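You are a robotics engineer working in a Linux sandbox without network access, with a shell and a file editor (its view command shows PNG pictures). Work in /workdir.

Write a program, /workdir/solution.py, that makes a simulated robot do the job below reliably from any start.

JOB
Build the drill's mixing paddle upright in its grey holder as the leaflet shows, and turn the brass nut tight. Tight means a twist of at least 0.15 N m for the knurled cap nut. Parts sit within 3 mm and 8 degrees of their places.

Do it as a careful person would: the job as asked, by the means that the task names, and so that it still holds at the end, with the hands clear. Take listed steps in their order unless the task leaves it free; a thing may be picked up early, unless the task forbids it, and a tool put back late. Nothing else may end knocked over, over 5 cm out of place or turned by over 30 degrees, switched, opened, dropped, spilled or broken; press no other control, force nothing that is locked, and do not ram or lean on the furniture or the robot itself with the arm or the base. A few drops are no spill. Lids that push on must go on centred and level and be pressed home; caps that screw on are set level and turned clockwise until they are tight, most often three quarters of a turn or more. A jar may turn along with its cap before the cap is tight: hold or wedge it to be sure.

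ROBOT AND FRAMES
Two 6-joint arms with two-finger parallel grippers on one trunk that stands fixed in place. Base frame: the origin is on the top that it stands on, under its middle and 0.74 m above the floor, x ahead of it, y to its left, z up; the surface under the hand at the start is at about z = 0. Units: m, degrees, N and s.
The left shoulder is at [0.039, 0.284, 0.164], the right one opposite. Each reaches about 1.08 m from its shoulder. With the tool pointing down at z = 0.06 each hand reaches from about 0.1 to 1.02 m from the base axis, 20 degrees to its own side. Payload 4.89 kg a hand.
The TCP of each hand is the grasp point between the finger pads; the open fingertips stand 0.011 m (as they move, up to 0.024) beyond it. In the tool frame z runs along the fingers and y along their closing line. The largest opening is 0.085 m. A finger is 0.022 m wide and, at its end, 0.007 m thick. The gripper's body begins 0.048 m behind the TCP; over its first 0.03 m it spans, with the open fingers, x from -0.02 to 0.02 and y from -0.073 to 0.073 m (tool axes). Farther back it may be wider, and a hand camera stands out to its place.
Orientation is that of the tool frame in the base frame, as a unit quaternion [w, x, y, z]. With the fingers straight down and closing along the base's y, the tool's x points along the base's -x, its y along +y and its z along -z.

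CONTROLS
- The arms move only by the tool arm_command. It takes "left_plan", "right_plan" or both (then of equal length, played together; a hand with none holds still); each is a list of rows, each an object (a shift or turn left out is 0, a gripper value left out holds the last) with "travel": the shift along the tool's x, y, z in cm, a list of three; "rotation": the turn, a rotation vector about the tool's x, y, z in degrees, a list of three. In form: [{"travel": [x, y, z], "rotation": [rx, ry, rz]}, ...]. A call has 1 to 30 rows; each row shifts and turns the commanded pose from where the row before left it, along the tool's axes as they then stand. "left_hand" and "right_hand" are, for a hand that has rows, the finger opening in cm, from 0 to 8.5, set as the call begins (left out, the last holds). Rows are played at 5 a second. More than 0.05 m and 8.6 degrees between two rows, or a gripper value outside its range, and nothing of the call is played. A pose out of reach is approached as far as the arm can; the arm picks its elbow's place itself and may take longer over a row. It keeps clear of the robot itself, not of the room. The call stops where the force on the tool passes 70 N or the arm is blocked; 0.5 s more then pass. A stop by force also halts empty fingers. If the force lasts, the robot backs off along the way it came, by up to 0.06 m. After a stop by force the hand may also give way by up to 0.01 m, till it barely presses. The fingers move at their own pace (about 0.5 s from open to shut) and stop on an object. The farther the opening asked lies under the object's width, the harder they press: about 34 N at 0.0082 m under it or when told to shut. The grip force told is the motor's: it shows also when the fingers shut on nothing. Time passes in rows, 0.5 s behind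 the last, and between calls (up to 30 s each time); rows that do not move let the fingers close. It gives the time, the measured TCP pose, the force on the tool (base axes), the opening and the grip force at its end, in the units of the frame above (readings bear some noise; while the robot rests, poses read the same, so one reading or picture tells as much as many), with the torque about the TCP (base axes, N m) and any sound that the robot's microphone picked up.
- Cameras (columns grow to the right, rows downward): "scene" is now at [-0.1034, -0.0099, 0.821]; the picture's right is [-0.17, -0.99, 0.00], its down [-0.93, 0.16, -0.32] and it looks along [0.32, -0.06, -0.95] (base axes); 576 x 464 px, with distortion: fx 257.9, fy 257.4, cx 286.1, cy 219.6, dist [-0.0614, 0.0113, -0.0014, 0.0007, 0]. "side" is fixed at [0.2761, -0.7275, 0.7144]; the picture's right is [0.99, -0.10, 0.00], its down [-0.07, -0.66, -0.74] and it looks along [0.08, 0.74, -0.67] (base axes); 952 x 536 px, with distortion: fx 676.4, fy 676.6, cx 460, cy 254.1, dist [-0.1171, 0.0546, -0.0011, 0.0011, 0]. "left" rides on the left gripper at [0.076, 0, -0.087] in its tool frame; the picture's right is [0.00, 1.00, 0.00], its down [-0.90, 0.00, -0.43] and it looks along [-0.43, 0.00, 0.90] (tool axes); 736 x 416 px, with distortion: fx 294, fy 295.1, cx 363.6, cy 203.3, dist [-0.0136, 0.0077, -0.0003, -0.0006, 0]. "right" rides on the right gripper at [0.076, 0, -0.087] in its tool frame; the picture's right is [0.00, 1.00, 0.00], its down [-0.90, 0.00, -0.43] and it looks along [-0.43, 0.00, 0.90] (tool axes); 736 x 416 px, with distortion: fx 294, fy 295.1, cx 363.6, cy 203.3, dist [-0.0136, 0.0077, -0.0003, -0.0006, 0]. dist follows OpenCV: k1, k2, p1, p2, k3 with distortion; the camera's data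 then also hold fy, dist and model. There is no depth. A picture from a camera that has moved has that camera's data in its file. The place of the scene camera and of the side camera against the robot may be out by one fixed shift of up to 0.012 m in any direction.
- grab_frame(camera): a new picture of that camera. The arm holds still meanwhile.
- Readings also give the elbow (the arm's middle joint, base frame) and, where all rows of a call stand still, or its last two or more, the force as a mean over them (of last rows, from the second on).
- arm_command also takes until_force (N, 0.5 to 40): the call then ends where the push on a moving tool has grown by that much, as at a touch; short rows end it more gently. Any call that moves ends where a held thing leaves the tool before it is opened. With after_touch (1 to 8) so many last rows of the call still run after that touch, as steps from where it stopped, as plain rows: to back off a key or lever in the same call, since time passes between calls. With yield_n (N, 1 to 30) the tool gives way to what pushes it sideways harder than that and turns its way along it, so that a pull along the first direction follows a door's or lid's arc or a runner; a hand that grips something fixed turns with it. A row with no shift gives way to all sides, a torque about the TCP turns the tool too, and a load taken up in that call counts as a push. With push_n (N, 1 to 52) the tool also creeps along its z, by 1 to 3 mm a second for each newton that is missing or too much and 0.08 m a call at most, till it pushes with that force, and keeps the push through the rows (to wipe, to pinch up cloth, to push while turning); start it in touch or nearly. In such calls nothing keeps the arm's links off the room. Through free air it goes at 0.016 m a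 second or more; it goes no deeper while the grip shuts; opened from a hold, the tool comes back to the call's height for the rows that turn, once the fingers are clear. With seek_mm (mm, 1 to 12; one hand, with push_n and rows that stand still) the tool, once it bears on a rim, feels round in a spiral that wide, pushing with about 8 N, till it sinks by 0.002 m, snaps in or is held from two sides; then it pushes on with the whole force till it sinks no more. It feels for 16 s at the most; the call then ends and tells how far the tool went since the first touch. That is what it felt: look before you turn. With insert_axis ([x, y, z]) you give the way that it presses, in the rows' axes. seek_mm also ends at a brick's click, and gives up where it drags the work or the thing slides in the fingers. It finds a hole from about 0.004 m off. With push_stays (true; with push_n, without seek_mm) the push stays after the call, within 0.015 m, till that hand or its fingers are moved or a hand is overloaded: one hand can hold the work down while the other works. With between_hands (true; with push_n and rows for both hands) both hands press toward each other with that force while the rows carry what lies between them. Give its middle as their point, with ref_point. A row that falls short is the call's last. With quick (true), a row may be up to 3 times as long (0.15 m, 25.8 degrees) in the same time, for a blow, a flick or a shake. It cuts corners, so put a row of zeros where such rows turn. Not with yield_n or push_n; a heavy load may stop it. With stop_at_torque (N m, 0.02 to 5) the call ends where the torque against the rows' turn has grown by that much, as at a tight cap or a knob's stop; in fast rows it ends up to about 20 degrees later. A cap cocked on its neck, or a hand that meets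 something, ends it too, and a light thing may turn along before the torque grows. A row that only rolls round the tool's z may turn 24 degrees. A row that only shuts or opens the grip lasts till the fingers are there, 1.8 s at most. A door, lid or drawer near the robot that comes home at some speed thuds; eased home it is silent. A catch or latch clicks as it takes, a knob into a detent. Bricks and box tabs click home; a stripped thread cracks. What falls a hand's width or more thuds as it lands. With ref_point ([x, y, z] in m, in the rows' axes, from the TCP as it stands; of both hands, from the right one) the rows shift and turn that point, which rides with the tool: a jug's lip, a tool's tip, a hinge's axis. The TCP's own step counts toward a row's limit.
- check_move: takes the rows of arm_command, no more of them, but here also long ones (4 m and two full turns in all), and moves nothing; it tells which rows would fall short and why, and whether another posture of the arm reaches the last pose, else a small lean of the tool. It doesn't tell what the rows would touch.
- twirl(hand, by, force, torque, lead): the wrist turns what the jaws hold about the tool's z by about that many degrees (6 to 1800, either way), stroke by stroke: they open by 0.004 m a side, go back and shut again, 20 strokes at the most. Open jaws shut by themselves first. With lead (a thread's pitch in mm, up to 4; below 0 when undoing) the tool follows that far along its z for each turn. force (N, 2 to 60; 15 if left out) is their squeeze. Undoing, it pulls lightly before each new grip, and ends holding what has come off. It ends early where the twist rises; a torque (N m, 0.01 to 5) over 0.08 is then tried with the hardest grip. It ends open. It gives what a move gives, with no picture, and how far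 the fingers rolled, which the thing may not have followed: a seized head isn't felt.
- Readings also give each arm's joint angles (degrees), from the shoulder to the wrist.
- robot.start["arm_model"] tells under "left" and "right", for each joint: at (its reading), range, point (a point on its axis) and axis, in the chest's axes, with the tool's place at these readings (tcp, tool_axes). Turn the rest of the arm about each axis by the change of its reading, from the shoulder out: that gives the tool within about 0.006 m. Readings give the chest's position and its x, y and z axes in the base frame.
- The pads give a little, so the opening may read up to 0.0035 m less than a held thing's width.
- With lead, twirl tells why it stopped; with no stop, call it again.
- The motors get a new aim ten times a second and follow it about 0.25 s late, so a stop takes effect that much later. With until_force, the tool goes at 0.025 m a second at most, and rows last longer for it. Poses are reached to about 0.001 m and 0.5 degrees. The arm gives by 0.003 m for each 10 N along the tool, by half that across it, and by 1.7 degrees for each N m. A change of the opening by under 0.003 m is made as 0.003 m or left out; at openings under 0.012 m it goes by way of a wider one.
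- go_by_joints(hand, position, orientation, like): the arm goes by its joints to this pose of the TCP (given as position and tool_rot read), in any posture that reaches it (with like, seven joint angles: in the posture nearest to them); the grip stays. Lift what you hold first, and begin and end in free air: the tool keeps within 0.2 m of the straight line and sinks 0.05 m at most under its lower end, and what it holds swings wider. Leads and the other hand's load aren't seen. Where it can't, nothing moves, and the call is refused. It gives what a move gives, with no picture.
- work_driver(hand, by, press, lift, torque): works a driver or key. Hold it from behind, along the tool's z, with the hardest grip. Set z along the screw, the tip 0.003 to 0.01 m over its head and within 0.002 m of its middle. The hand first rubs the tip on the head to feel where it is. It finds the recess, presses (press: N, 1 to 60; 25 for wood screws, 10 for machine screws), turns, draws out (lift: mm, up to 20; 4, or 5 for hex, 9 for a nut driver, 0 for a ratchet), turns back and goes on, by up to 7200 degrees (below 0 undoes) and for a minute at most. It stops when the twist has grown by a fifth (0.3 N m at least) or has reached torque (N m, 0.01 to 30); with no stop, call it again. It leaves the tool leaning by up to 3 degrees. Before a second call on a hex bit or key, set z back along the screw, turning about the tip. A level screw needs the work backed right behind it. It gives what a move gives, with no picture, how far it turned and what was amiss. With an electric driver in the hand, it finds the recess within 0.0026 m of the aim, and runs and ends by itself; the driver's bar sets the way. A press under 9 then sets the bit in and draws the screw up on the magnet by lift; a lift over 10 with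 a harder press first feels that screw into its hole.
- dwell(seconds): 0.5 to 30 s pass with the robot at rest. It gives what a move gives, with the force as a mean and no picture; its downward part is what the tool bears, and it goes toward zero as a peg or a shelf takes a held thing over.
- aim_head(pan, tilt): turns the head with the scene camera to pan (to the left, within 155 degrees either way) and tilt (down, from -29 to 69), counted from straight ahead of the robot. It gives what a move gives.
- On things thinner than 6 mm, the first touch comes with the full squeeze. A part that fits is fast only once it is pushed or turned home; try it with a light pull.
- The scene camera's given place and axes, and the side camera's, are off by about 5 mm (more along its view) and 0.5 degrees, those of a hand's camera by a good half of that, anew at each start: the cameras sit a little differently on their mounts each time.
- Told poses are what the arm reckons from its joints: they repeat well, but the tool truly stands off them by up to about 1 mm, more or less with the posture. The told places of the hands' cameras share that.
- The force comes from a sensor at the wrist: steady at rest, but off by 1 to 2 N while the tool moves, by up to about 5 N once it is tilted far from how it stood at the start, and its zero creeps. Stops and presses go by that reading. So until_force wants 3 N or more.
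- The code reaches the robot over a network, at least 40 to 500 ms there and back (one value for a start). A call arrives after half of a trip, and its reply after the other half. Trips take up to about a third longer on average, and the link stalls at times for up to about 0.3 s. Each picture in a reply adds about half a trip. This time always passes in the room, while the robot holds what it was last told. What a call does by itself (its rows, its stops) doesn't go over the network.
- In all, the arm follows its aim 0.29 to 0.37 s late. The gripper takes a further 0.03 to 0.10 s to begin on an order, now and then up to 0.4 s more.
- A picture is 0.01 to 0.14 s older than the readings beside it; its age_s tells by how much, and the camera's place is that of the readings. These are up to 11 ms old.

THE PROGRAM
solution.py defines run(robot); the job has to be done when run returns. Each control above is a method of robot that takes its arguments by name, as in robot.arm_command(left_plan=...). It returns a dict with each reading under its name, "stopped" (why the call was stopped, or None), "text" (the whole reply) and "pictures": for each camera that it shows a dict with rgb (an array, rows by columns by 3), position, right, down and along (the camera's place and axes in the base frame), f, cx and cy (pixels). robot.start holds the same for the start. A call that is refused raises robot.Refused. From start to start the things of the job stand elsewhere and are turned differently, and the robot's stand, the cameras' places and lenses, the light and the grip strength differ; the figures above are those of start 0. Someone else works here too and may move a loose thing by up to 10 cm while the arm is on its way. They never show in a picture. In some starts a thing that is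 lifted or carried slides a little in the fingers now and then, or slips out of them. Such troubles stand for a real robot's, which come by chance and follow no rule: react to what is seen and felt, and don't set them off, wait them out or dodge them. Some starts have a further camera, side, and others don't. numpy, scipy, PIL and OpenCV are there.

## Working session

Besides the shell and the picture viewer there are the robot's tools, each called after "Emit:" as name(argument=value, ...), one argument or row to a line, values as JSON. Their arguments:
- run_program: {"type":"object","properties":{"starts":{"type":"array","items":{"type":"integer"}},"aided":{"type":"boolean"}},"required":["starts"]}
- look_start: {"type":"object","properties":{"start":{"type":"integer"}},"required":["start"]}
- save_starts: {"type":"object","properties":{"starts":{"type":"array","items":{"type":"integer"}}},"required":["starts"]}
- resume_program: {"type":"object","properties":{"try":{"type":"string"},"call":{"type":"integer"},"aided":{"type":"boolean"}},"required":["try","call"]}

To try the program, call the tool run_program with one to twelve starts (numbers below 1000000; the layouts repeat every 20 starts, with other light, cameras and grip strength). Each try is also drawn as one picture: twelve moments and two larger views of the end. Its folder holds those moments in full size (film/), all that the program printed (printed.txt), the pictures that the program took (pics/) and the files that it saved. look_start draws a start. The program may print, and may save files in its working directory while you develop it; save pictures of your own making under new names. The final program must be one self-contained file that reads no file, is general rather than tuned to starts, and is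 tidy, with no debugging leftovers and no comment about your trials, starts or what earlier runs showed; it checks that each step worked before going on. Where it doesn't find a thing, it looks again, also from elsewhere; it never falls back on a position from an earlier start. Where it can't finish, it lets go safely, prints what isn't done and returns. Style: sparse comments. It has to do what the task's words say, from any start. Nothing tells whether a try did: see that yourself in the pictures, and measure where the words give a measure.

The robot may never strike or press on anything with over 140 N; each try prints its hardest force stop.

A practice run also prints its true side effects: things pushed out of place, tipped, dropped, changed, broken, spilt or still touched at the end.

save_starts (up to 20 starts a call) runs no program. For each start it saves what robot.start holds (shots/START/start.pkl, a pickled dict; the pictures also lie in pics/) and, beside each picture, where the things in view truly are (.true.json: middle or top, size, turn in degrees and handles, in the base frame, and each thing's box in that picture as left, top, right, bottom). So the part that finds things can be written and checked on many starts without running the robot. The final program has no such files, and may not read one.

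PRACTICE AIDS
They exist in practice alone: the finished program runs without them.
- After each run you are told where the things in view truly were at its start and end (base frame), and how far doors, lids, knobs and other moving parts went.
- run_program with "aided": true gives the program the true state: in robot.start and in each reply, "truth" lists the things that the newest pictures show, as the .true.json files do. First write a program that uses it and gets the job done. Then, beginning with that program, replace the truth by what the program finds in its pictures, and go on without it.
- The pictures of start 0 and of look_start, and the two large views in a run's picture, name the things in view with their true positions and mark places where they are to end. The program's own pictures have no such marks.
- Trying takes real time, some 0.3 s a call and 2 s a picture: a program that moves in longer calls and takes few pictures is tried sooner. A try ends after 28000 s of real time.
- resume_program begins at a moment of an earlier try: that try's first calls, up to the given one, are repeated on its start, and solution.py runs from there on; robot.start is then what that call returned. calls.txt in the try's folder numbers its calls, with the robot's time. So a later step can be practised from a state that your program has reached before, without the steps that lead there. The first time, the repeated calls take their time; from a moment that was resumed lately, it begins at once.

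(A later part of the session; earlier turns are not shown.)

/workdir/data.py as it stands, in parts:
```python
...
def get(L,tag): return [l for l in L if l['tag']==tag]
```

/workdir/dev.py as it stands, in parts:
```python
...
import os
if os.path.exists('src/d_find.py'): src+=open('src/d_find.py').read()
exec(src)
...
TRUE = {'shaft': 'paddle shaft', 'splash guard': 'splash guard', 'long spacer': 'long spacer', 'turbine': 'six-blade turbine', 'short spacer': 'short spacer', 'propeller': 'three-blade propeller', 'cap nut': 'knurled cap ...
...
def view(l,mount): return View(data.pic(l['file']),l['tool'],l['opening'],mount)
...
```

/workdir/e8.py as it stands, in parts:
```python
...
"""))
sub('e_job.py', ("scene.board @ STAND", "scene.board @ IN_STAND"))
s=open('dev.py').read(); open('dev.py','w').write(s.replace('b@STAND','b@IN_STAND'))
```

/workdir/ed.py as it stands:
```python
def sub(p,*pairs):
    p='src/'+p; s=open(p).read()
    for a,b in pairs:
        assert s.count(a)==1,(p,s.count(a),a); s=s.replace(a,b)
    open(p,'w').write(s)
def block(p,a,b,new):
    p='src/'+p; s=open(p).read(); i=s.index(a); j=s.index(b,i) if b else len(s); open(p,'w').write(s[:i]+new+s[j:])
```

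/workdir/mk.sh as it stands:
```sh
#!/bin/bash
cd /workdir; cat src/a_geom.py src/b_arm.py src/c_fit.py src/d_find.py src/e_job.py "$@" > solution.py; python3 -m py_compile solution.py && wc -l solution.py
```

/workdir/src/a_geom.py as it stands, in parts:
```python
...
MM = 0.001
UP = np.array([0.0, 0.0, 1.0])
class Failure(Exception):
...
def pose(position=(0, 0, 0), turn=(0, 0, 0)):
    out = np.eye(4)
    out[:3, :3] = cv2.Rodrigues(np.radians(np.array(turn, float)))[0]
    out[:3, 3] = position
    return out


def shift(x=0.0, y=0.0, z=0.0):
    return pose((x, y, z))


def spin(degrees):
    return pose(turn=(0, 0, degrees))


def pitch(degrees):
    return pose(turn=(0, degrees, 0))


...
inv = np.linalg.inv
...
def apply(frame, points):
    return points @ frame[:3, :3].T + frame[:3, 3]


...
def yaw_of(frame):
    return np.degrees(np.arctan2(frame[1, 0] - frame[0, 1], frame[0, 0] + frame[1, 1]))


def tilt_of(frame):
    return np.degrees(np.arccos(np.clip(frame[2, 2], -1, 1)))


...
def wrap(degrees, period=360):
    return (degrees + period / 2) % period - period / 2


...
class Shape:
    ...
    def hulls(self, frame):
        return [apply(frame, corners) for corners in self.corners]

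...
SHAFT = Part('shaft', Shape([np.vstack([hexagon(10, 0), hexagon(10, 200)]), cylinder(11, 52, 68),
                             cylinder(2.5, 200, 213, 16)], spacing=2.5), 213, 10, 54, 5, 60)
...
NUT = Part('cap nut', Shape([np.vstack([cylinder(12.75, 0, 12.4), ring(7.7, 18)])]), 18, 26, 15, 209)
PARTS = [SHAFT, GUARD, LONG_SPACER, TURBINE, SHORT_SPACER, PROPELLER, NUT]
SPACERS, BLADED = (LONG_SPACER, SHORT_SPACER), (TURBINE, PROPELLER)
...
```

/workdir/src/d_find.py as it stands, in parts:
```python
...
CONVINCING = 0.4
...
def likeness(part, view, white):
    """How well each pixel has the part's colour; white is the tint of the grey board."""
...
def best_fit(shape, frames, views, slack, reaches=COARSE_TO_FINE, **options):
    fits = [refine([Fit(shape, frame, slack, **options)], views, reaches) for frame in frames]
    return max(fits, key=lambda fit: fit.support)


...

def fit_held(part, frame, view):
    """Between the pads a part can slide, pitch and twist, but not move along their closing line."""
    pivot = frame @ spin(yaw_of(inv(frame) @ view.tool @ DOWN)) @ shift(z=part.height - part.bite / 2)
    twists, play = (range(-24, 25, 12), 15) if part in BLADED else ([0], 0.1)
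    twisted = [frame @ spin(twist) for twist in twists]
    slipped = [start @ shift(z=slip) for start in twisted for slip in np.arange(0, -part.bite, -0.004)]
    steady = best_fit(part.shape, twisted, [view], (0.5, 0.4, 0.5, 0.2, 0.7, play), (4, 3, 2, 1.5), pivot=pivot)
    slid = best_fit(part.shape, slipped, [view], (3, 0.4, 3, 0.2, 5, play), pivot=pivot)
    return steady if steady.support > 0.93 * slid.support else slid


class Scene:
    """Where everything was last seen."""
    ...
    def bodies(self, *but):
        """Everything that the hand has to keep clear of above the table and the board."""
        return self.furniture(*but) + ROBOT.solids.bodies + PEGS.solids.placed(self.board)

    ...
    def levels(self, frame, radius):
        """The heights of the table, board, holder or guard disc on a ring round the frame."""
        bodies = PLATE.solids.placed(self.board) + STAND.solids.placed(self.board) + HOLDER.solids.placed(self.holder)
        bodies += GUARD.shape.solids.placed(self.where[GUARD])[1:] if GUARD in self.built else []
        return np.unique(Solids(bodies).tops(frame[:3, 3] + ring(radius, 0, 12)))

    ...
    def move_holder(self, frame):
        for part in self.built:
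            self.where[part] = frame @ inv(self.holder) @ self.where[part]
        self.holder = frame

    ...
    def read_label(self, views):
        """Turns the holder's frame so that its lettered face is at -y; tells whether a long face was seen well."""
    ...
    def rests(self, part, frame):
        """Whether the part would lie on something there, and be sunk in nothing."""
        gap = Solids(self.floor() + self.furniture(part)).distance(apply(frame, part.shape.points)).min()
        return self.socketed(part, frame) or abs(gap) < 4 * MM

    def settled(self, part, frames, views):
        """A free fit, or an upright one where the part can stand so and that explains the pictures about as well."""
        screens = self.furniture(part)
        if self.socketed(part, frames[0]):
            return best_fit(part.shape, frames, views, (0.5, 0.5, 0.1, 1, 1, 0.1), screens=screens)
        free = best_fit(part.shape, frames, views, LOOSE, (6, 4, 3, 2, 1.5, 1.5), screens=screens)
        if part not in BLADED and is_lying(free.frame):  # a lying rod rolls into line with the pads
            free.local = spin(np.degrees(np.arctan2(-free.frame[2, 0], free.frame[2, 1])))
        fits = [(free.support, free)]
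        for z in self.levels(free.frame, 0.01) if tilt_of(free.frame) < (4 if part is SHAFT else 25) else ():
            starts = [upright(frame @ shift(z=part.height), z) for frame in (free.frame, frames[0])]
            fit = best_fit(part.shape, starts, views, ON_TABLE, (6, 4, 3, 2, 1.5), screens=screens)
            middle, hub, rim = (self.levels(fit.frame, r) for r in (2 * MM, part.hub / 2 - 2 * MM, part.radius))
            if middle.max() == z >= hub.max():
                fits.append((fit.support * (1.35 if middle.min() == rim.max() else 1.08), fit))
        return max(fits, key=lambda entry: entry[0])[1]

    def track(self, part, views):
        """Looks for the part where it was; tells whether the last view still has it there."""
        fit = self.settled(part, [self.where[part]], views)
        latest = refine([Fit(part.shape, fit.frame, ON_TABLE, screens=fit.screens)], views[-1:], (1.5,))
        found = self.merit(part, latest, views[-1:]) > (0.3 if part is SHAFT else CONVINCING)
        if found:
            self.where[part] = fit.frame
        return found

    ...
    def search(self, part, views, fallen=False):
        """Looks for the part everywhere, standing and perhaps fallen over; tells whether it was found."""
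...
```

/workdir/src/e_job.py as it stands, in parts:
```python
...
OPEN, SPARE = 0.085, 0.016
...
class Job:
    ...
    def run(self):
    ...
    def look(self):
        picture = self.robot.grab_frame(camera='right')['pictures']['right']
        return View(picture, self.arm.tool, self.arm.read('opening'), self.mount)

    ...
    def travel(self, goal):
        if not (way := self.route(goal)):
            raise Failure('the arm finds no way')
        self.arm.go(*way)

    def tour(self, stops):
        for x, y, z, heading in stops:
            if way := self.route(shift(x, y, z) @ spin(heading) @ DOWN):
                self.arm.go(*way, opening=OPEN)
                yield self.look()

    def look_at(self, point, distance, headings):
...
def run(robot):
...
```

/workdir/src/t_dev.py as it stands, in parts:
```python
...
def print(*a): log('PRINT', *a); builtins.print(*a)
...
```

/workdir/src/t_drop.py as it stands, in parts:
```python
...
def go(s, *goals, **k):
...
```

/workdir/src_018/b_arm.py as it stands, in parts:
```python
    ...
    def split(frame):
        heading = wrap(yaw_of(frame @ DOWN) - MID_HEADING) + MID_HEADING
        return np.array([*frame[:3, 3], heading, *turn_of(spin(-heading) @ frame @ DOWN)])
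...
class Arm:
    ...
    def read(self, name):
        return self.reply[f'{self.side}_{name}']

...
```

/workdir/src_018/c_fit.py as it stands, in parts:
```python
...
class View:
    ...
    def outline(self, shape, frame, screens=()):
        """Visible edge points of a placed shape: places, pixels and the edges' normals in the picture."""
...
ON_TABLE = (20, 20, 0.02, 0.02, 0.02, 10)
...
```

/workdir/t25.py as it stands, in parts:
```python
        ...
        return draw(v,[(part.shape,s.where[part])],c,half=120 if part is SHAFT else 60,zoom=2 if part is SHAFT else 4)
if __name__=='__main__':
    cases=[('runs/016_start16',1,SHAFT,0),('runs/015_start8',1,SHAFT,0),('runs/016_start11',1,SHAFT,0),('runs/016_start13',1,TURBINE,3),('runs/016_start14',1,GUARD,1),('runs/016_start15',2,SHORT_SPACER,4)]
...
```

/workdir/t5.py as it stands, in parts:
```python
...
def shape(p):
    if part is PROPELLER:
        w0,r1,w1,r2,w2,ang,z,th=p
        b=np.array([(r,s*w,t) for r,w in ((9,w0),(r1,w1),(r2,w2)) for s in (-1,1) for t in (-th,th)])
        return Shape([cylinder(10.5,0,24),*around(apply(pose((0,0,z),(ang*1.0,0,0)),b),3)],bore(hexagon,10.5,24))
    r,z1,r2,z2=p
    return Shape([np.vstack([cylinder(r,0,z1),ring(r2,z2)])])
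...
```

```bash
cd /workdir && ./mk.sh && cat data.py && ls runs | cut -d_ -f1 | uniq -c && for d in runs/024_*; do echo $d; grep -n "DROP\|fit_built\|PRINT" $d/log.txt | cut -c1-170; done
```

```text
1339 solution.py
import glob, pickle, json, numpy as np
from PIL import Image
def run(d):
    L=pickle.load(open(d+'/log.pkl','rb')); F=[f for f in sorted(glob.glob(d+'/pics/*_right.png'),key=lambda f:int(f.split('/')[-1].split('_')[0])) if '/000_' not in f]
    for l,f in zip(L,F): l['file']=f; l['T']={t['name']:t for t in l['truth'] or []}
    return L
def pic(f):
    d=json.load(open(f.replace('.png','.json'))); d['rgb']=np.array(Image.open(f).convert('RGB')); return d
def runs():
    best={}
    for d in sorted(glob.glob('runs/01[012]_start*')): best[int(d.split('start')[1])]=d
    return dict(sorted(best.items()))
def get(L,tag): return [l for l in L if l['tag']==tag]
      1 002
      1 003
      1 004
      1 005
      1 006
      1 007
      1 008
      1 009
      2 010
      6 011
     12 012
      2 013
      6 014
      8 015
      6 016
     12 017
     12 018
      6 019
      5 020
      6 021
      1 022
      6 023
      5 024
runs/024_start12
51:fit_built shaft c [ 207.6 -154.2  110.4] yaw -117.7 tilt 0.1 | true c [ 207. -154.  111.] yaw -117.0 tilt 0
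82:fit_built splash guard c [ 207.5 -154.5   83.5] yaw -117.1 tilt 0.2 | true c [ 207. -154.   84.] yaw -111.0 tilt 0
99:DROP long spacer from c [214.4   2.2 275.1] yaw 8.2 tilt 0.2 holder [ 207.5 -154.4]
100:PRINT long spacer: forced drop; trying again
104:fit_built long spacer False | true c [216.   2.  31.] yaw 81.0 tilt 0
107:fit_built long spacer False | true c [216.   2.  31.] yaw 81.0 tilt 0
149:fit_built long spacer c [ 207.5 -154.8  117.7] yaw -117.2 tilt 0.0 | true c [ 207. -154.  118.] yaw 39.0 tilt 0
179:fit_built turbine c [ 207.1 -154.4  152.6] yaw -116.0 tilt 0.1 | true c [ 207. -154.  152.] yaw 64.0 tilt 0
196:DROP short spacer from c [ 163.4 -102.6  279.4] yaw 33.7 tilt 0.3 holder [ 207.5 -154.1]
197:PRINT short spacer: forced drop; trying again
201:fit_built short spacer False | true c [ 164. -109.   10.] yaw 48.0 tilt 0
204:fit_built short spacer False | true c [ 164. -109.   10.] yaw 48.0 tilt 0
245:fit_built short spacer c [ 206.5 -155.   174.6] yaw -115.7 tilt 0.1 | true c [ 207. -154.  174.] yaw 124.0 tilt 0
262:DROP propeller from c [188.8  -0.8 273.3] yaw 27.1 tilt 0.3 holder [ 207.7 -154.3]
263:PRINT propeller: forced drop; trying again
267:fit_built propeller False | true c [190.  -5.  20.] yaw -94.0 tilt 0
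268:fit_built propeller False | true c [190.  -5.  20.] yaw -94.0 tilt 0
271:fit_built propeller c [ 207.6 -154.2  198.4] yaw -115.8 tilt 0.0 | true c [190.  -5.  20.] yaw -94.0 tilt 0
288:DROP cap nut from c [177.5 -28.8 280.2] yaw 1.9 tilt 0.0 holder [ 208.  -154.6]
289:PRINT cap nut: forced drop; trying again
293:fit_built cap nut False | true c [204.  69.  17.] yaw 100.0 tilt 180
296:fit_built cap nut False | true c [204.  69.  17.] yaw 100.0 tilt 180
315:PRINT cap nut: the cap nut cannot be reached; trying again
319:fit_built cap nut False | true c [204.  69.  17.] yaw 100.0 tilt 180
323:fit_built cap nut False | true c [204.  69.  17.] yaw 100.0 tilt 180
342:PRINT cap nut: the cap nut cannot be reached; trying again
346:fit_built cap nut False | true c [204.  69.  17.] yaw 100.0 tilt 180
350:fit_built cap nut False | true c [204.  69.  17.] yaw 100.0 tilt 180
369:PRINT cap nut: the cap nut cannot be reached; trying again
373:fit_built cap nut False | true c [204.  69.  17.] yaw 100.0 tilt 180
377:fit_built cap nut False | true c [204.  69.  17.] yaw 100.0 tilt 180
396:PRINT cap nut: the cap nut cannot be reached; trying again
400:fit_built cap nut False | true c [204.  69.  17.] yaw 100.0 tilt 180
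404:fit_built cap nut False | true c [204.  69.  17.] yaw 100.0 tilt 180
423:PRINT cap nut: the cap nut cannot be reached; trying again
427:fit_built cap nut False | true c [204.  69.  17.] yaw 100.0 tilt 180
431:fit_built cap nut False | true c [204.  69.  17.] yaw 100.0 tilt 180
450:PRINT Stopped: the cap nut cannot be reached. Not done: cap nut, tightening the nut
runs/024_start13
49:fit_built shaft c [ 161.8 -177.6  111.2] yaw -11.2 tilt 0.1 | true c [ 161. -178.  111.] yaw -69.0 tilt 0
78:fit_built splash guard c [ 160.9 -178.5   84.1] yaw -8.6 tilt 0.1 | true c [ 161. -178.   84.] yaw -97.0 tilt 0
107:fit_built long spacer c [ 161.4 -178.5  120.2] yaw -10.1 tilt 0.1 | true c [ 162. -177.  118.] yaw 113.0 tilt 0
138:fit_built turbine c [ 161.  -178.   151.5] yaw -9.0 tilt 0.1 | true c [ 161. -178.  152.] yaw 171.0 tilt 0
155:DROP short spacer from c [155.7 -39.1 281.3] yaw -5.5 tilt 0.3 holder [ 161.2 -178.2]
156:PRINT short spacer: forced drop; trying again
160:fit_built short spacer False | true c [ 171. -118.    9.] yaw -142.0 tilt 90
163:fit_built short spacer False | true c [ 171. -118.    9.] yaw -142.0 tilt 90
190:PRINT short spacer: it has to be stood up and taken from above; trying again
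204:PRINT short spacer: the short spacer cannot be reached; trying again
208:fit_built short spacer False | true c [173. 241.   9.] yaw -110.0 tilt 90
211:fit_built short spacer False | true c [173. 241.   9.] yaw -110.0 tilt 90
243:PRINT short spacer: it has to be stood up and taken from above; trying again
258:PRINT short spacer: the short spacer cannot be reached; trying again
262:fit_built short spacer False | true c [173. 242.   9.] yaw -98.0 tilt 90
265:fit_built short spacer False | true c [173. 242.   9.] yaw -98.0 tilt 90
290:PRINT short spacer: it has to be stood up and taken from above; trying again
330:fit_built short spacer c [ 161.  -178.7  173.6] yaw -9.7 tilt 0.1 | true c [ 161. -178.  174.] yaw 127.0 tilt 180
347:DROP propeller from c [137.8  29.4 272.7] yaw 35.8 tilt 0.3 holder [ 161.2 -178.4]
348:PRINT propeller: forced drop; trying again
352:fit_built propeller c [ 161.2 -178.4  194.3] yaw -16.2 tilt 0.0 | true c [138.  25.  20.] yaw -86.0 tilt 0
369:DROP cap nut from c [158.3 -21.7 281.4] yaw -8.6 tilt 0.1 holder [ 161.3 -178.1]
370:PRINT cap nut: forced drop; trying again
374:fit_built cap nut False | true c [161. -33.  17.] yaw -88.0 tilt 0
377:fit_built cap nut False | true c [161. -33.  17.] yaw -88.0 tilt 0
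425:fit_built cap nut c [ 161.3 -178.7  224.4] yaw -7.6 tilt 0.0 | true c [ 161. -178.  224.] yaw -70.0 tilt 0
427:PRINT The paddle is built and its nut is tight.
runs/024_start3
50:fit_built shaft c [ 194.7 -187.7  110.2] yaw -91.0 tilt 0.1 | true c [ 194. -188.  111.] yaw -91.0 tilt 0
114:fit_built splash guard c [ 194.5 -188.    84.8] yaw -89.3 tilt 0.1 | true c [ 195. -187.   84.] yaw -175.0 tilt 0
131:DROP long spacer from c [216.6   9.8 275.5] yaw 10.8 tilt 0.2 holder [ 194.5 -187.8]
132:PRINT long spacer: forced drop; trying again
136:fit_built long spacer False | true c [216.   6.  31.] yaw -64.0 tilt 0
139:fit_built long spacer False | true c [216.   6.  31.] yaw -64.0 tilt 0
180:fit_built long spacer c [ 193.8 -188.8  119.5] yaw -87.1 tilt 0.1 | true c [ 194. -187.  118.] yaw -115.0 tilt 0
211:fit_built turbine c [ 193.6 -188.2  152.8] yaw -90.1 tilt 0.1 | true c [ 194. -188.  152.] yaw 150.0 tilt 0
228:DROP short spacer from c [194.7 -72.1 279.3] yaw 22.2 tilt 0.1 holder [ 194.7 -187.6]
229:PRINT short spacer: forced drop; trying again
233:fit_built short spacer False | true c [ 99. -93.   9.] yaw -170.0 tilt 90
236:fit_built short spacer False | true c [ 99. -93.   9.] yaw -170.0 tilt 90
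251:PRINT short spacer: the short spacer cannot be reached; trying again
255:fit_built short spacer False | true c [ 99. -93.   9.] yaw -170.0 tilt 90
259:fit_built short spacer False | true c [ 99. -93.   9.] yaw -170.0 tilt 90
274:PRINT short spacer: the short spacer cannot be reached; trying again
278:fit_built short spacer False | true c [ 99. -93.   9.] yaw -170.0 tilt 90
282:fit_built short spacer False | true c [ 99. -93.   9.] yaw -170.0 tilt 90
297:PRINT short spacer: the short spacer cannot be reached; trying again
301:fit_built short spacer False | true c [ 99. -93.   9.] yaw -170.0 tilt 90
305:fit_built short spacer False | true c [ 99. -93.   9.] yaw -170.0 tilt 90
320:PRINT short spacer: the short spacer cannot be reached; trying again
324:fit_built short spacer False | true c [ 99. -93.   9.] yaw -170.0 tilt 90
328:fit_built short spacer False | true c [ 99. -93.   9.] yaw -170.0 tilt 90
343:PRINT short spacer: the short spacer cannot be reached; trying again
347:fit_built short spacer False | true c [ 99. -93.   9.] yaw -170.0 tilt 90
351:fit_built short spacer False | true c [ 99. -93.   9.] yaw -170.0 tilt 90
366:PRINT Stopped: the short spacer cannot be reached. Not done: short spacer, propeller, cap nut, tightening the nut
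runs/024_start4
49:fit_built shaft c [ 178.8 -195.   112.1] yaw -72.9 tilt 0.1 | true c [ 178. -195.  111.] yaw -72.0 tilt 0
79:fit_built splash guard c [ 177.8 -195.9   84.8] yaw -72.8 tilt 0.1 | true c [ 178. -195.   84.] yaw 151.0 tilt 0
109:fit_built long spacer c [ 178.4 -196.   121.4] yaw -69.0 tilt 0.0 | true c [ 179. -195.  118.] yaw -86.0 tilt 0
112:fit_built long spacer c [ 179.1 -195.   116. ] yaw -69.9 tilt 0.3 | true c [ 179. -195.  118.] yaw -86.0 tilt 0
142:fit_built turbine c [ 178.7 -195.7  152.6] yaw -71.8 tilt 0.1 | true c [ 178. -195.  152.] yaw -132.0 tilt 0
159:DROP short spacer from c [133.6 -19.  278.8] yaw 8.8 tilt 0.2 holder [ 178.6 -195.3]
160:PRINT short spacer: forced drop; trying again
164:fit_built short spacer False | true c [138. -26.  18.] yaw -163.0 tilt 0
167:fit_built short spacer False | true c [138. -26.  18.] yaw -163.0 tilt 0
208:fit_built short spacer c [ 178.3 -194.9  172.7] yaw -70.5 tilt 0.1 | true c [ 178. -195.  174.] yaw -159.0 tilt 0
225:DROP propeller from c [240.3 -86.6 273.3] yaw 61.8 tilt 0.0 holder [ 178.3 -195.2]
226:PRINT propeller: forced drop; trying again
230:fit_built propeller False | true c [245. -88.  12.] yaw 60.0 tilt 0
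231:fit_built propeller False | true c [245. -88.  12.] yaw 60.0 tilt 0
234:fit_built propeller False | true c [245. -88.  12.] yaw 60.0 tilt 0
235:fit_built propeller False | true c [245. -88.  12.] yaw 60.0 tilt 0
278:fit_built propeller c [ 178.3 -195.9  197.5] yaw -71.9 tilt 0.1 | true c [ 181. -193.  196.] yaw 48.0 tilt 0
295:DROP cap nut from c [162.6 -52.6 279.6] yaw -40.4 tilt 0.3 holder [ 178.6 -195.2]
296:PRINT cap nut: forced drop; trying again
300:fit_built cap nut False | true c [ 194. -350.   13.] yaw 152.0 tilt 90
303:fit_built cap nut False | true c [ 194. -350.   13.] yaw 152.0 tilt 90
394:PRINT cap nut: the fingers did not get round the cap nut; trying again
398:fit_built cap nut False | true c [ 194. -350.   13.] yaw 152.0 tilt 90
401:fit_built cap nut False | true c [ 194. -350.   13.] yaw 152.0 tilt 90
454:PRINT cap nut: the cap nut cannot be reached; trying again
458:fit_built cap nut False | true c [ 194. -350.   13.] yaw 152.0 tilt 90
461:fit_built cap nut False | true c [ 194. -350.   13.] yaw 152.0 tilt 90
548:PRINT cap nut: the cap nut cannot be reached; trying again
552:fit_built cap nut False | true c [ 194. -350.   13.] yaw 152.0 tilt 90
555:fit_built cap nut False | true c [ 194. -350.   13.] yaw 152.0 tilt 90
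641:PRINT cap nut: the fingers missed the cap nut; trying again
670:PRINT cap nut: the cap nut cannot be reached; trying again
674:fit_built cap nut False | true c [ 184. -358.   13.] yaw 171.0 tilt 90
678:fit_built cap nut False | true c [ 184. -358.   13.] yaw 171.0 tilt 90
693:PRINT Stopped: the cap nut cannot be reached. Not done: cap nut, tightening the nut
runs/024_start9
50:fit_built shaft c [ 141.2 -137.4  112.1] yaw 39.8 tilt 0.1 | true c [ 141. -137.  111.] yaw -78.0 tilt 0
79:fit_built splash guard c [ 141.2 -137.1   84.2] yaw 41.6 tilt 0.1 | true c [ 141. -137.   84.] yaw 12.0 tilt 0
96:DROP long spacer from c [206.   61.8 275.8] yaw 5.2 tilt 0.2 holder [ 141.2 -136.9]
97:PRINT long spacer: forced drop; trying again
101:fit_built long spacer False | true c [295.  85.   9.] yaw 167.0 tilt 90
104:fit_built long spacer False | true c [295.  85.   9.] yaw 167.0 tilt 90
120:PRINT long spacer: the long spacer cannot be reached; trying again
124:fit_built long spacer False | true c [295.  85.   9.] yaw 167.0 tilt 90
128:fit_built long spacer False | true c [295.  85.   9.] yaw 167.0 tilt 90
143:PRINT long spacer: the long spacer cannot be reached; trying again
147:fit_built long spacer False | true c [295.  85.   9.] yaw 167.0 tilt 90
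151:fit_built long spacer False | true c [295.  85.   9.] yaw 167.0 tilt 90
166:PRINT long spacer: the long spacer cannot be reached; trying again
170:fit_built long spacer False | true c [295.  85.   9.] yaw 167.0 tilt 90
174:fit_built long spacer False | true c [295.  85.   9.] yaw 167.0 tilt 90
189:PRINT long spacer: the long spacer cannot be reached; trying again
193:fit_built long spacer False | true c [295.  85.   9.] yaw 167.0 tilt 90
197:fit_built long spacer False | true c [295.  85.   9.] yaw 167.0 tilt 90
212:PRINT long spacer: the long spacer cannot be reached; trying again
216:fit_built long spacer False | true c [295.  85.   9.] yaw 167.0 tilt 90
220:fit_built long spacer False | true c [295.  85.   9.] yaw 167.0 tilt 90
235:PRINT Stopped: the long spacer cannot be reached. Not done: long spacer, turbine, short spacer, propeller, cap nut, tightening the nut
```

```bash
cd /workdir && cat > t31.py <<'EOF'
from dev import *
import sys, re, glob
from multiprocessing import Pool
def job(d):
    L=data.run(d); m=np.eye(4); out=[]
    v0=[view(l,m) for l in L[:6]]; s=Scene(v0,m); s.read_label(v0)
    log=open(d+'/log.txt').read().split('\n'); look=None; seen=set()
    for line in log:
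        r=re.match(r'   #\d+ look (\d+)',line)
        if r: look=int(r[1])
        r=re.match(r'track_holder True \[(.*?)\] tilt \S+ yaw (\S+)',line)
        if r: s.move_holder(pose(np.array([float(x) for x in r[1].split()])*MM,(0,0,float(r[2]))))
        r=re.match(r'fit_built (.*?) (c \[(.*?)\] yaw (\S+)|False)',line)
        if not r: continue
        part=[p for p in PARTS if p.name==r[1]][0]
        if (look,part) in seen or NUT in s.built: continue
        seen.add((look,part)); l=L[look]; V=[view(l,l['mount'])]
        k=PARTS.index(part)
        for p in PARTS[:k]:
            if p not in s.built: s.built.append(p); s.where[p]=s.holder@shift(z=p.seat)
        def test(p):
            h=p.seat+5*MM*(p is NUT); s.where.pop(p,None); res=[]
            for twist in range(0,p.period or 1,60):
                frame=s.holder@spin(twist)@shift(z=h)
                fit=best_fit(p.shape,[frame@spin(t) for t in ((0,-10,10) if p.period else (0,))],V,(0.5,0.5,4,0.3,0.3,10),(6,4,3,2,1.5),screens=s.bodies(p))
                n=len(V[0].outline(p.shape,fit.frame,fit.screens)[0])
                cover=V[0].cover(p.shape.hulls(fit.frame))*V[0].clear
                res.append((fit.support,(cover*likeness(p,V[0],s.white)).sum()/(cover.sum()+1),n,(fit.frame[2,3]-h)*1000,l['opening']*1000))
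            return max(res)
        t=l['T'].get(TRUE[part.name]); there=True if not t else t['centre'][2]>0.06
        out.append((d,look,part.name,there,*test(part)))
        if there and r[2]!='False' and part is not NUT:
            s.built.append(part); s.where[part]=s.holder@spin(float(r[4])-yaw_of(s.holder))@shift(z=part.seat)
            nxt=PARTS[k+1]; keep=s.where.get(nxt); out.append((d,look,nxt.name,False,*test(nxt)))
        if there and part is NUT and r[2]!='False': s.built.append(NUT)
    return out
if __name__=='__main__':
    ds=sorted(glob.glob('runs/018_*')+glob.glob('runs/024_*')+glob.glob('runs/017_*'))
    R=sum(Pool(8).map(job,ds),[])
    import pickle; pickle.dump(R,open('fb.pkl','wb'))
    for p in PARTS:
        for there in (True,False):
            a=np.array([r[4:] for r in R if r[2]==p.name and r[3]==there])
            if len(a): print(p.name,there,len(a),'support',np.percentile(a[:,0],(0,10,50,90,100)),'colour',np.percentile(a[:,1],(0,10,50,90,100)),'n',np.percentile(a[:,2],(0,50,100)),'dz',np.percentile(a[:,3],(0,100)))
EOF
nproc; time OMP_NUM_THREADS=1 python3 t31.py
```

```text
2multiprocessing.pool.RemoteTraceback: 
"""
Traceback (most recent call last):
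  File "/workdir/t31.py", line 12, in job
    if r: s.move_holder(pose(np.array([float(x) for x in r[1].split()])*MM,(0,0,float(r[2]))))
          ~~~~~~~~~~~~~^^^^^^^^^^^^^^^^^^^^^^^^^^^^^^^^^^^^^^^^^^^^^^^^^^^^^^^^^^^^^^^^^^^^^^^
  File "<string>", line 696, in move_holder
KeyError: <dev.Part object at 0x7fc4eadf1150>
"""

The above exception was the direct cause of the following exception:

Traceback (most recent call last):
  File "/workdir/t31.py", line 39, in <module>
    R=sum(Pool(8).map(job,ds),[])
          ~~~~~~~~~~~^^^^^^^^
KeyError: <dev.Part object at 0x7fc4eab58e20>

real	1m33.767s
user	3m0.466s
sys	0m2.768s
```

```bash
cd /workdir && sed -i 's/if (look,part) in seen or NUT in s.built: continue/if (look,part) in seen or NUT in s.built or part in s.built: continue/; s/Pool(8)/Pool(2)/' t31.py && time OMP_NUM_THREADS=1 python3 t31.py
```

```text
multiprocessing.pool.RemoteTraceback: 
"""
Traceback (most recent call last):
  File "/workdir/t31.py", line 12, in job
    if r: s.move_holder(pose(np.array([float(x) for x in r[1].split()])*MM,(0,0,float(r[2]))))
          ~~~~~~~~~~~~~^^^^^^^^^^^^^^^^^^^^^^^^^^^^^^^^^^^^^^^^^^^^^^^^^^^^^^^^^^^^^^^^^^^^^^^
  File "<string>", line 696, in move_holder
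KeyError: <dev.Part object at 0x7fc64bc59150>
"""

The above exception was the direct cause of the following exception:

Traceback (most recent call last):
  File "/workdir/t31.py", line 39, in <module>
    R=sum(Pool(2).map(job,ds),[])
          ~~~~~~~~~~~^^^^^^^^
KeyError: <dev.Part object at 0x7fc64b9f85a0>

real	0m33.884s
user	1m2.718s
sys	0m0.586s
```

```bash
cd /workdir && sed -i "s/and r\[2\]!='False': s.built.append(NUT)/and r[2]!='False': break/" t31.py && time OMP_NUM_THREADS=1 python3 t31.py
```

```text
shaft True 29 support [0.47 0.55 0.62 0.66 0.71] colour [0.37 0.41 0.5  0.6  0.7 ] n [258. 262. 317.] dz [-2.1   1.66]
splash guard True 29 support [0.63 0.71 0.75 0.78 0.79] colour [0.43 0.97 0.98 0.98 0.99] n [384. 388. 392.] dz [-0.78  1.5 ]
splash guard False 31 support [0.1  0.11 0.13 0.17 0.21] colour [0. 0. 0. 0. 0.] n [385. 391. 395.] dz [-1.63  2.89]
long spacer True 28 support [0.53 0.56 0.64 0.69 0.74] colour [0.05 0.07 0.09 0.14 0.2 ] n [101. 120. 124.] dz [-2.32  3.47]
long spacer False 45 support [0.07 0.11 0.16 0.23 0.29] colour [0. 0. 0. 0. 0.] n [106. 119. 123.] dz [-1.    6.45]
turbine True 28 support [0.51 0.56 0.66 0.71 0.72] colour [0.26 0.33 0.4  0.53 0.61] n [301. 321. 332.] dz [-0.8   1.41]
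turbine False 32 support [0.11 0.12 0.13 0.15 0.18] colour [0. 0. 0. 0. 0.] n [319. 325. 337.] dz [-3.16  5.77]
short spacer True 27 support [0.39 0.57 0.66 0.72 0.73] colour [0.81 0.83 0.87 0.9  0.94] n [68. 74. 90.] dz [-1.4   1.22]
short spacer False 52 support [0.   0.03 0.21 0.28 0.29] colour [0.   0.02 0.36 0.44 0.67] n [ 0. 66. 88.] dz [-6.75  3.34]
propeller True 25 support [0.57 0.62 0.68 0.73 0.74] colour [0.65 0.81 0.85 0.87 0.88] n [177. 183. 212.] dz [-0.4   1.42]
propeller False 36 support [0.13 0.16 0.19 0.24 0.5 ] colour [0. 0. 0. 0. 0.] n [  2.  204.5 211. ] dz [-2.76  2.69]
cap nut True 22 support [0.5  0.52 0.57 0.61 0.62] colour [0.63 0.76 0.78 0.84 0.88] n [138. 140. 142.] dz [0.32 2.63]
cap nut False 65 support [0.   0.08 0.13 0.19 0.23] colour [0.   0.   0.   0.05 0.35] n [  0. 142. 144.] dz [-2.7   4.19]
real	1m31.253s
user	2m44.054s
sys	0m1.422s
```

```bash
cd /workdir && cp -r src src_024 && cat > e9.py <<'EOF'
from ed import *
sub('e_job.py',("""                self.arm.go(*way)
                return self.look()
        raise Failure('no place to look from')""","""                self.arm.go(*way, opening=OPEN)
                return self.look()
        raise Failure('no place to look from')"""))
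sub('d_find.py',("""def fit_held(part""",'''def laid(part, frame, z):
    """The nearest pose in which the part lies, or stands on its head, on the level z."""
    hinge = shift(*apply(frame, UP * part.height / 2)) @ spin(np.degrees(np.arctan2(frame[1, 2], frame[0, 2])))
    frame = hinge @ pitch(-wrap(tilt_of(frame), 90)) @ inv(hinge) @ frame
    return shift(z=z - apply(frame, part.shape.points)[:, 2].min()) @ frame


def fit_held(part'''),
("""        return max(fits, key=lambda entry: entry[0])[1]

    def track(""","""        middle = shift(*apply(free.frame, UP * part.height / 2))
        for z in self.levels(middle, 0.01) if part in (*SPACERS, NUT) and tilt_of(free.frame) > 65 else ():
            fit = best_fit(part.shape, [laid(part, free.frame, z)], views, ON_TABLE, screens=screens, pivot=middle)
            if self.rests(part, fit.frame):
                fits.append((fit.support * 1.15, fit))
        return max(fits, key=lambda entry: entry[0])[1]

    def track("""),
("""(0.3 if part is SHAFT else CONVINCING)
        if found:""","""(0.3 if part is SHAFT else CONVINCING)
        found = found and self.rests(part, fit.frame)
        if found:"""))
EOF
python3 e9.py && cat > t32.py <<'EOF'
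from dev import *
import sys, re, glob
from multiprocessing import Pool
def job(d):
    L=data.run(d); m=np.eye(4); out=[]
    v0=[view(l,m) for l in L[:6]]; s=Scene(v0,m); s.read_label(v0)
    log=open(d+'/log.txt').read().split('\n'); look=None; done={}; V=[]
    for line in log:
        r=re.match(r'   #\d+ look (\d+)',line)
        if r: look=int(r[1])
        r=re.match(r'search (.*?) fallen (True|False) (.*?)\| (.*)',line)
        r2=re.match(r'track (.*?) (True|False) (.*?)\| (.*)',line)
        if not (r or r2): continue
        r=r or r2
        part=[p for p in PARTS if p.name==r[1]][0]
        if part not in (NUT,*SPACERS) or not re.search(r'tilt (\d\d+)',r[4]): continue
        key=(part,r[4],bool(r2)); done[key]=done.get(key,0)+1
        if done[key]>(2 if r2 else 1): continue
        for p in PARTS[:PARTS.index(part)]:
            if p not in s.built: s.built.append(p); s.where[p]=s.holder@shift(z=p.seat)
        if r2:
            if part not in s.where: continue
            V=[*V[-2:],view(L[look],L[look]['mount'])]; ok=s.track(part,V)
        else:
            i=look
            while L[i-1]['tag']=='tour' and look-i<5: i-=1
            s.where.pop(part,None); ok=s.search(part,[view(l,l['mount']) for l in L[i:look+1]],True); V=[]
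        f=s.where.get(part)
        out.append('%s %s %s %s new %s | old %s %s | %s'%(d[5:],part.name,'track' if r2 else 'search',ok,'' if f is None else '%s tilt %.0f'%((apply(f,UP*part.height/2)*1000).round(1),tilt_of(f)),r[2],re.sub(r'yaw \S+ ','',r[3]),re.sub(r'yaw \S+ ','',r[4])))
    return out
if __name__=='__main__':
    ds=sorted(glob.glob('runs/02[134]_*'))
    for o in Pool(2).imap(job,ds):
        for l in o: print(l,flush=True)
EOF
time OMP_NUM_THREADS=1 python3 t32.py
```

```text
multiprocessing.pool.RemoteTraceback: 
"""
Traceback (most recent call last):
  File "/workdir/t32.py", line 5, in job
    L=data.run(d); m=np.eye(4); out=[]
  File "/workdir/data.py", line 4, in run
    L=pickle.load(open(d+'/log.pkl','rb')); F=[f for f in sorted(glob.glob(d+'/pics/*_right.png'),key=lambda f:int(f.split('/')[-1].split('_')[0])) if '/000_' not in f]
                  ~~~~^^^^^^^^^^^^^^^^^^^
FileNotFoundError: [Errno 2] No such file or directory: 'runs/021_start0/log.pkl'
"""

The above exception was the direct cause of the following exception:

Traceback (most recent call last):
  File "/workdir/t32.py", line 33, in <module>
    for o in Pool(2).imap(job,ds):
             ~~~~~~~~~~~~^^^^^^^^
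FileNotFoundError: [Errno 2] No such file or directory: 'runs/021_start0/log.pkl'

real	0m0.568s
user	0m0.440s
sys	0m0.098s
```

```bash
cd /workdir && sed -i "s/ds=sorted(glob.glob('runs\/02\[134\]_\*'))/ds=sorted(f[:-8] for f in glob.glob('runs\/02[034]_*\/log.pkl'))/" t32.py && time OMP_NUM_THREADS=1 python3 t32.py
```

```text
023_start10 long spacer search True new [213.1 140.9  17. ] tilt 90 | old True c [212.3 140.8  16.9] tilt 90.1  | true c [213. 142.  17.] tilt 90
023_start10 long spacer track True new [213.  140.9  17. ] tilt 90 | old True c [212.9 142.2  12.7] tilt 88.7  | true c [213. 142.  17.] tilt 90
023_start10 long spacer track True new [213.2 141.7  17. ] tilt 90 | old True c [213.3 141.1  17.5] tilt 88.5  | true c [213. 142.  17.] tilt 90
023_start12 short spacer search True new [130.8 -84.7   9. ] tilt 90 | old True c [130.9 -84.6   9.6] tilt 90.4  | true c [131. -84.   9.] tilt 90
023_start12 short spacer track True new [132.1 -84.6   9. ] tilt 90 | old True c [132.5 -84.1  12.7] tilt 85.8  | true c [131. -84.   9.] tilt 90
023_start12 short spacer track True new [131.  -84.6   9. ] tilt 90 | old True c [130.4 -84.1   6. ] tilt 84.0  | true c [131. -84.   9.] tilt 90
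023_start3 long spacer search True new [208.5  60.9  17. ] tilt 90 | old True c [208.2  60.   18.2] tilt 88.8  | true c [208.  61.  17.] tilt 90
023_start3 long spacer track True new [208.3  61.3  17. ] tilt 90 | old True c [208.7  60.9  16.4] tilt 100.0  | true c [208.  61.  17.] tilt 90
023_start3 long spacer track True new [208.6  60.9  17. ] tilt 90 | old True c [208.9  60.8  17.6] tilt 79.9  | true c [208.  61.  17.] tilt 90
023_start4 long spacer search True new [ -26.1 -139.5    9. ] tilt 90 | old True c [ -25.4 -139.3   10.2] tilt 90.3  | true c [ -25. -139.    9.] tilt 90
023_start4 long spacer track True new [ -24.2 -140.     9. ] tilt 90 | old True c [ -24.2 -140.5   12.1] tilt 85.6  | true c [ -25. -139.    9.] tilt 90
023_start4 long spacer track True new [ -24.1 -140.2    9. ] tilt 90 | old True c [ -24.3 -139.8    7.6] tilt 89.5  | true c [ -25. -139.    9.] tilt 90
023_start7 short spacer search True new [339.9 102.9  10.5] tilt 87 | old True c [339.9 102.9  10.5] tilt 86.5  | true c [340. 102.   9.] tilt 90
024_start12 cap nut search True new [204.3  68.6  17. ] tilt 180 | old True c [204.4  68.4  17. ] tilt 177.9  | true c [204.  69.  17.] tilt 180
024_start12 cap nut track False new [204.3  68.6  17. ] tilt 180 | old True c [202.9  68.9   5.2] tilt 175.2  | true c [204.  69.  17.] tilt 180
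024_start12 cap nut track False new [204.3  68.6  17. ] tilt 180 | old True c [202.5  68.7   5. ] tilt 176.6  | true c [204.  69.  17.] tilt 180
024_start13 short spacer search True new [ 170.5 -118.4    9. ] tilt 90 | old True c [ 171.1 -118.9    9.5] tilt 93.8  | true c [ 171. -118.    9.] tilt 90
024_start13 short spacer track True new [ 170.3 -117.5    9. ] tilt 90 | old True c [ 170.1 -118.2    6.5] tilt 90.1  | true c [ 171. -118.    9.] tilt 90
024_start13 short spacer track True new [ 170.7 -117.     9. ] tilt 90 | old True c [ 170.3 -117.9    7.2] tilt 91.4  | true c [ 171. -118.    9.] tilt 90
024_start13 short spacer track False new [ 170.7 -117.     9. ] tilt 90 | old True c [174.  240.3   5.3] tilt 100.9  | true c [173. 241.   9.] tilt 90
024_start13 short spacer search True new [173.  241.6   9. ] tilt 90 | old True c [172.  242.7   8.1] tilt 83.9  | true c [173. 241.   9.] tilt 90
024_start13 short spacer track True new [172.4 241.3   9. ] tilt 90 | old True c [175.  240.6   0.5] tilt 86.6  | true c [173. 241.   9.] tilt 90
024_start13 short spacer track False new [172.4 241.3   9. ] tilt 90 | old False c [163.1 233.4   9. ] tilt 90.0  | true c [173. 242.   9.] tilt 90
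024_start13 short spacer search True new [173.1 243.8   9. ] tilt 90 | old True c [173.1 243.9   8.9] tilt 89.9  | true c [173. 242.   9.] tilt 90
024_start13 short spacer track True new [174.2 243.2   9. ] tilt 90 | old True c [173.5 243.3   6.7] tilt 90.7  | true c [173. 242.   9.] tilt 90
024_start13 short spacer track False new [174.2 243.2   9. ] tilt 90 | old True c [193.  185.4  18. ] tilt 0.0  | true c [193. 186.  18.] tilt 180
024_start13 short spacer track False new [174.2 243.2   9. ] tilt 90 | old True c [192.6 184.8  18. ] tilt 0.0  | true c [193. 186.  18.] tilt 180
024_start3 short spacer search True new [ 98.6 -93.3   9. ] tilt 90 | old True c [ 99.2 -92.1  10.5] tilt 97.9  | true c [ 99. -93.   9.] tilt 90
024_start4 cap nut search True new [ 192.4 -356.2   12.7] tilt 90 | old True c [ 192.8 -355.5   12.9] tilt 96.4  | true c [ 194. -350.   13.] tilt 90
024_start4 cap nut track True new [ 193.4 -352.7    9.5] tilt 107 | old True c [ 193.4 -352.7    9.9] tilt 106.5  | true c [ 194. -350.   13.] tilt 90
024_start4 cap nut track True new [ 194.9 -350.6   12.7] tilt 90 | old True c [ 193.5 -352.9    6.3] tilt 107.1  | true c [ 194. -350.   13.] tilt 90
024_start4 cap nut track False new [ 194.9 -350.6   12.7] tilt 90 | old False c [ 193.3 -353.1   19.1] tilt 104.6  | true c [ 184. -358.   13.] tilt 90
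024_start4 cap nut track False new [ 194.9 -350.6   12.7] tilt 90 | old True c [ 184.9 -359.6    9. ] tilt 0.0  | true c [ 184. -358.   13.] tilt 90
024_start4 cap nut search True new [ 184.2 -363.8   12.7] tilt 90 | old True c [ 184.5 -363.    13.5] tilt 91.8  | true c [ 184. -358.   13.] tilt 90
024_start9 long spacer search True new [295.6  84.6   9. ] tilt 90 | old True c [295.4  84.4  10. ] tilt 90.6  | true c [295.  85.   9.] tilt 90
real	1m4.571s
user	2m1.078s
sys	0m1.313s
```

```bash
cd /workdir && cat > e9.py <<'EOF'
from ed import *
sub('d_find.py',("""        fits = [(free.support, free)]
""","""        fits = [(free.support * (1 if self.rests(part, free.frame) else 0.6), free)]
"""),
("""            fit = best_fit(part.shape, [laid(part, free.frame, z)], views, ON_TABLE, screens=screens, pivot=middle)
""","""            starts = [laid(part, frame, z) for frame in (free.frame, frames[0]) if tilt_of(frame) > 65]
            fit = best_fit(part.shape, starts, views, ON_TABLE, screens=screens, pivot=middle)
"""))
EOF
python3 e9.py; sed -i "s/runs\/02\[034\]_\*/runs\/024_start[14]*/" t32.py;  time OMP_NUM_THREADS=1 python3 t32.py
```

```text
024_start12 cap nut search True new [204.3  68.6  17. ] tilt 180 | old True c [204.4  68.4  17. ] tilt 177.9  | true c [204.  69.  17.] tilt 180
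024_start12 cap nut track True new [204.5  68.7  17. ] tilt 180 | old True c [202.9  68.9   5.2] tilt 175.2  | true c [204.  69.  17.] tilt 180
024_start12 cap nut track True new [204.5  68.5  17. ] tilt 180 | old True c [202.5  68.7   5. ] tilt 176.6  | true c [204.  69.  17.] tilt 180
024_start13 short spacer search True new [ 170.5 -118.4    9. ] tilt 90 | old True c [ 171.1 -118.9    9.5] tilt 93.8  | true c [ 171. -118.    9.] tilt 90
024_start13 short spacer track True new [ 170.3 -117.5    9. ] tilt 90 | old True c [ 170.1 -118.2    6.5] tilt 90.1  | true c [ 171. -118.    9.] tilt 90
024_start13 short spacer track True new [ 170.7 -117.     9. ] tilt 90 | old True c [ 170.3 -117.9    7.2] tilt 91.4  | true c [ 171. -118.    9.] tilt 90
024_start13 short spacer track False new [ 170.7 -117.     9. ] tilt 90 | old True c [174.  240.3   5.3] tilt 100.9  | true c [173. 241.   9.] tilt 90
024_start13 short spacer search True new [173.  241.6   9. ] tilt 90 | old True c [172.  242.7   8.1] tilt 83.9  | true c [173. 241.   9.] tilt 90
024_start13 short spacer track True new [172.4 241.3   9. ] tilt 90 | old True c [175.  240.6   0.5] tilt 86.6  | true c [173. 241.   9.] tilt 90
024_start13 short spacer track False new [172.4 241.3   9. ] tilt 90 | old False c [163.1 233.4   9. ] tilt 90.0  | true c [173. 242.   9.] tilt 90
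024_start13 short spacer search True new [173.1 243.8   9. ] tilt 90 | old True c [173.1 243.9   8.9] tilt 89.9  | true c [173. 242.   9.] tilt 90
024_start13 short spacer track True new [174.2 243.2   9. ] tilt 90 | old True c [173.5 243.3   6.7] tilt 90.7  | true c [173. 242.   9.] tilt 90
024_start13 short spacer track False new [174.2 243.2   9. ] tilt 90 | old True c [193.  185.4  18. ] tilt 0.0  | true c [193. 186.  18.] tilt 180
024_start13 short spacer track False new [174.2 243.2   9. ] tilt 90 | old True c [192.6 184.8  18. ] tilt 0.0  | true c [193. 186.  18.] tilt 180
024_start4 cap nut search True new [ 192.4 -356.2   12.7] tilt 90 | old True c [ 192.8 -355.5   12.9] tilt 96.4  | true c [ 194. -350.   13.] tilt 90
024_start4 cap nut track True new [ 193.4 -352.7    9.5] tilt 107 | old True c [ 193.4 -352.7    9.9] tilt 106.5  | true c [ 194. -350.   13.] tilt 90
024_start4 cap nut track True new [ 194.9 -350.6   12.7] tilt 90 | old True c [ 193.5 -352.9    6.3] tilt 107.1  | true c [ 194. -350.   13.] tilt 90
024_start4 cap nut track False new [ 194.9 -350.6   12.7] tilt 90 | old False c [ 193.3 -353.1   19.1] tilt 104.6  | true c [ 184. -358.   13.] tilt 90
024_start4 cap nut track False new [ 194.9 -350.6   12.7] tilt 90 | old True c [ 184.9 -359.6    9. ] tilt 0.0  | true c [ 184. -358.   13.] tilt 90
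024_start4 cap nut search True new [ 184.2 -363.8   12.7] tilt 90 | old True c [ 184.5 -363.    13.5] tilt 91.8  | true c [ 184. -358.   13.] tilt 90
real	0m24.283s
user	0m40.772s
sys	0m0.602s
```

```bash
cd /workdir && for r in 011 012 013 014 017 018; do echo == $r; python3 ev.py $r 2>/dev/null | grep -v "weigh" | grep "GRIP\|slid\|start.*: [a-z]\|trying" | cut -c1-170; done; awk 'length>120{print FILENAME": "FNR}' src/[a-e]_*.py
```

```text
== 011
== 012
== 013
start1: seek shaft #40
    slid shaft 0.63 [-1.9 -0.1  5.7] [ 0.7  1.1 -0.1]
    slid splash guard 0.72 [0.4 0.4 5. ] [ 0.4 -0.1  0.8]
    slid turbine 0.65 [-0.6  0.6 -0. ] [-0.1  0.2  6.7]
start2: long spacer: the fingers did not get round the long spacer; trying again
    long spacer: the fingers did not get round the long spacer; trying again
    long spacer: the fingers did not get round the long spacer; trying again
    long spacer: the fingers did not get round the long spacer; trying again
== 014
start0: splash guard: the fingers missed the splash guard; trying again
start2: slid propeller 0.64 [-0.4  0.   0. ] [ -0.    0.1 120.2]
start4: slid propeller 0.66 [ 0.3 -0.3 -0. ] [  0.1  -0.  120.1]
start5: short spacer: the short spacer cannot be reached; trying again
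    short spacer: the short spacer cannot be reached; trying again
    short spacer: the short spacer cannot be reached; trying again
    short spacer: the short spacer cannot be reached; trying again
start6: slid turbine 0.66 [ 1.6 -0.5 -3.4] [-0.   0.8  0.6]
    cap nut: the cap nut cannot be reached; trying again
    cap nut: the cap nut cannot be reached; trying again
    cap nut: the cap nut cannot be reached; trying again
    cap nut: the cap nut cannot be reached; trying again
== 017
start11: GRIP shaft #29 +2s op 9.9->5.3 from [224.6 -30.8 191.6] at [224.1 -30.6 235.3] 
    slid shaft 0.47 [-0.5  0.4 44.4] [-0.1  0.  -0. ]
start15: slid turbine 0.62 [-0.5 -0.5 -0.6] [-0.  -0.2 14.5]
    short spacer: the fingers missed the short spacer; trying again
start16: slid shaft 0.63 [-0.3 -0.1 35.2] [ 0.2 -0.1  0. ]
    turbine: the fingers missed the turbine; trying again
    cap nut: it does not go on; trying again
    cap nut: the fingers did not get round the cap nut; trying again
    cap nut: the fingers did not get round the cap nut; trying again
    cap nut: the fingers did not get round the cap nut; trying again
    cap nut: the fingers did not get round the cap nut; trying again
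start20: turbine: the fingers missed the turbine; trying again
    cap nut: the fingers did not get round the cap nut; trying again
    cap nut: the fingers did not get round the cap nut; trying again
    cap nut: the fingers did not get round the cap nut; trying again
    cap nut: the fingers did not get round the cap nut; trying again
start21: slid propeller 0.64 [-0.5  0.7 -0.4] [ -0.4   0.  120.6]
    propeller: the arm finds no way; trying again
    propeller: the fingers missed the propeller; trying again
start22: splash guard: the fingers missed the splash guard; trying again
== 018
start25: slid short spacer 0.48 [-2.1  0.3  3.3] [-0.7  0.1 -0. ]
    slid cap nut 0.58 [ 0.6  0.5 -0.5] [-0.   6.6  0. ]
start26: seek turbine #123
start29: slid turbine 0.49 [-1.8  0.5  1.5] [ 0.1  2.5 -9.4]
start30: slid turbine 0.64 [-0.2  0.2 -1. ] [-0.  -0.4  6.8]
start31: slid splash guard 0.62 [ 0.9 -0.1  3.7] [ 0.4 -0.3 -0. ]
    turbine: the fingers missed the turbine; trying again
    slid turbine 0.63 [-0.3  0.1 -0.2] [ 0.  -0.1 11.8]
start32: slid short spacer 0.56 [-2.5 -0.4  3.4] [-0.9 -1.  -0. ]
start36: slid short spacer 0.54 [-1.3 -0.5  3.1] [-1.8 -3.2 -0. ]
    propeller: the fingers missed the propeller; trying again
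src/d_find.py: 315
```

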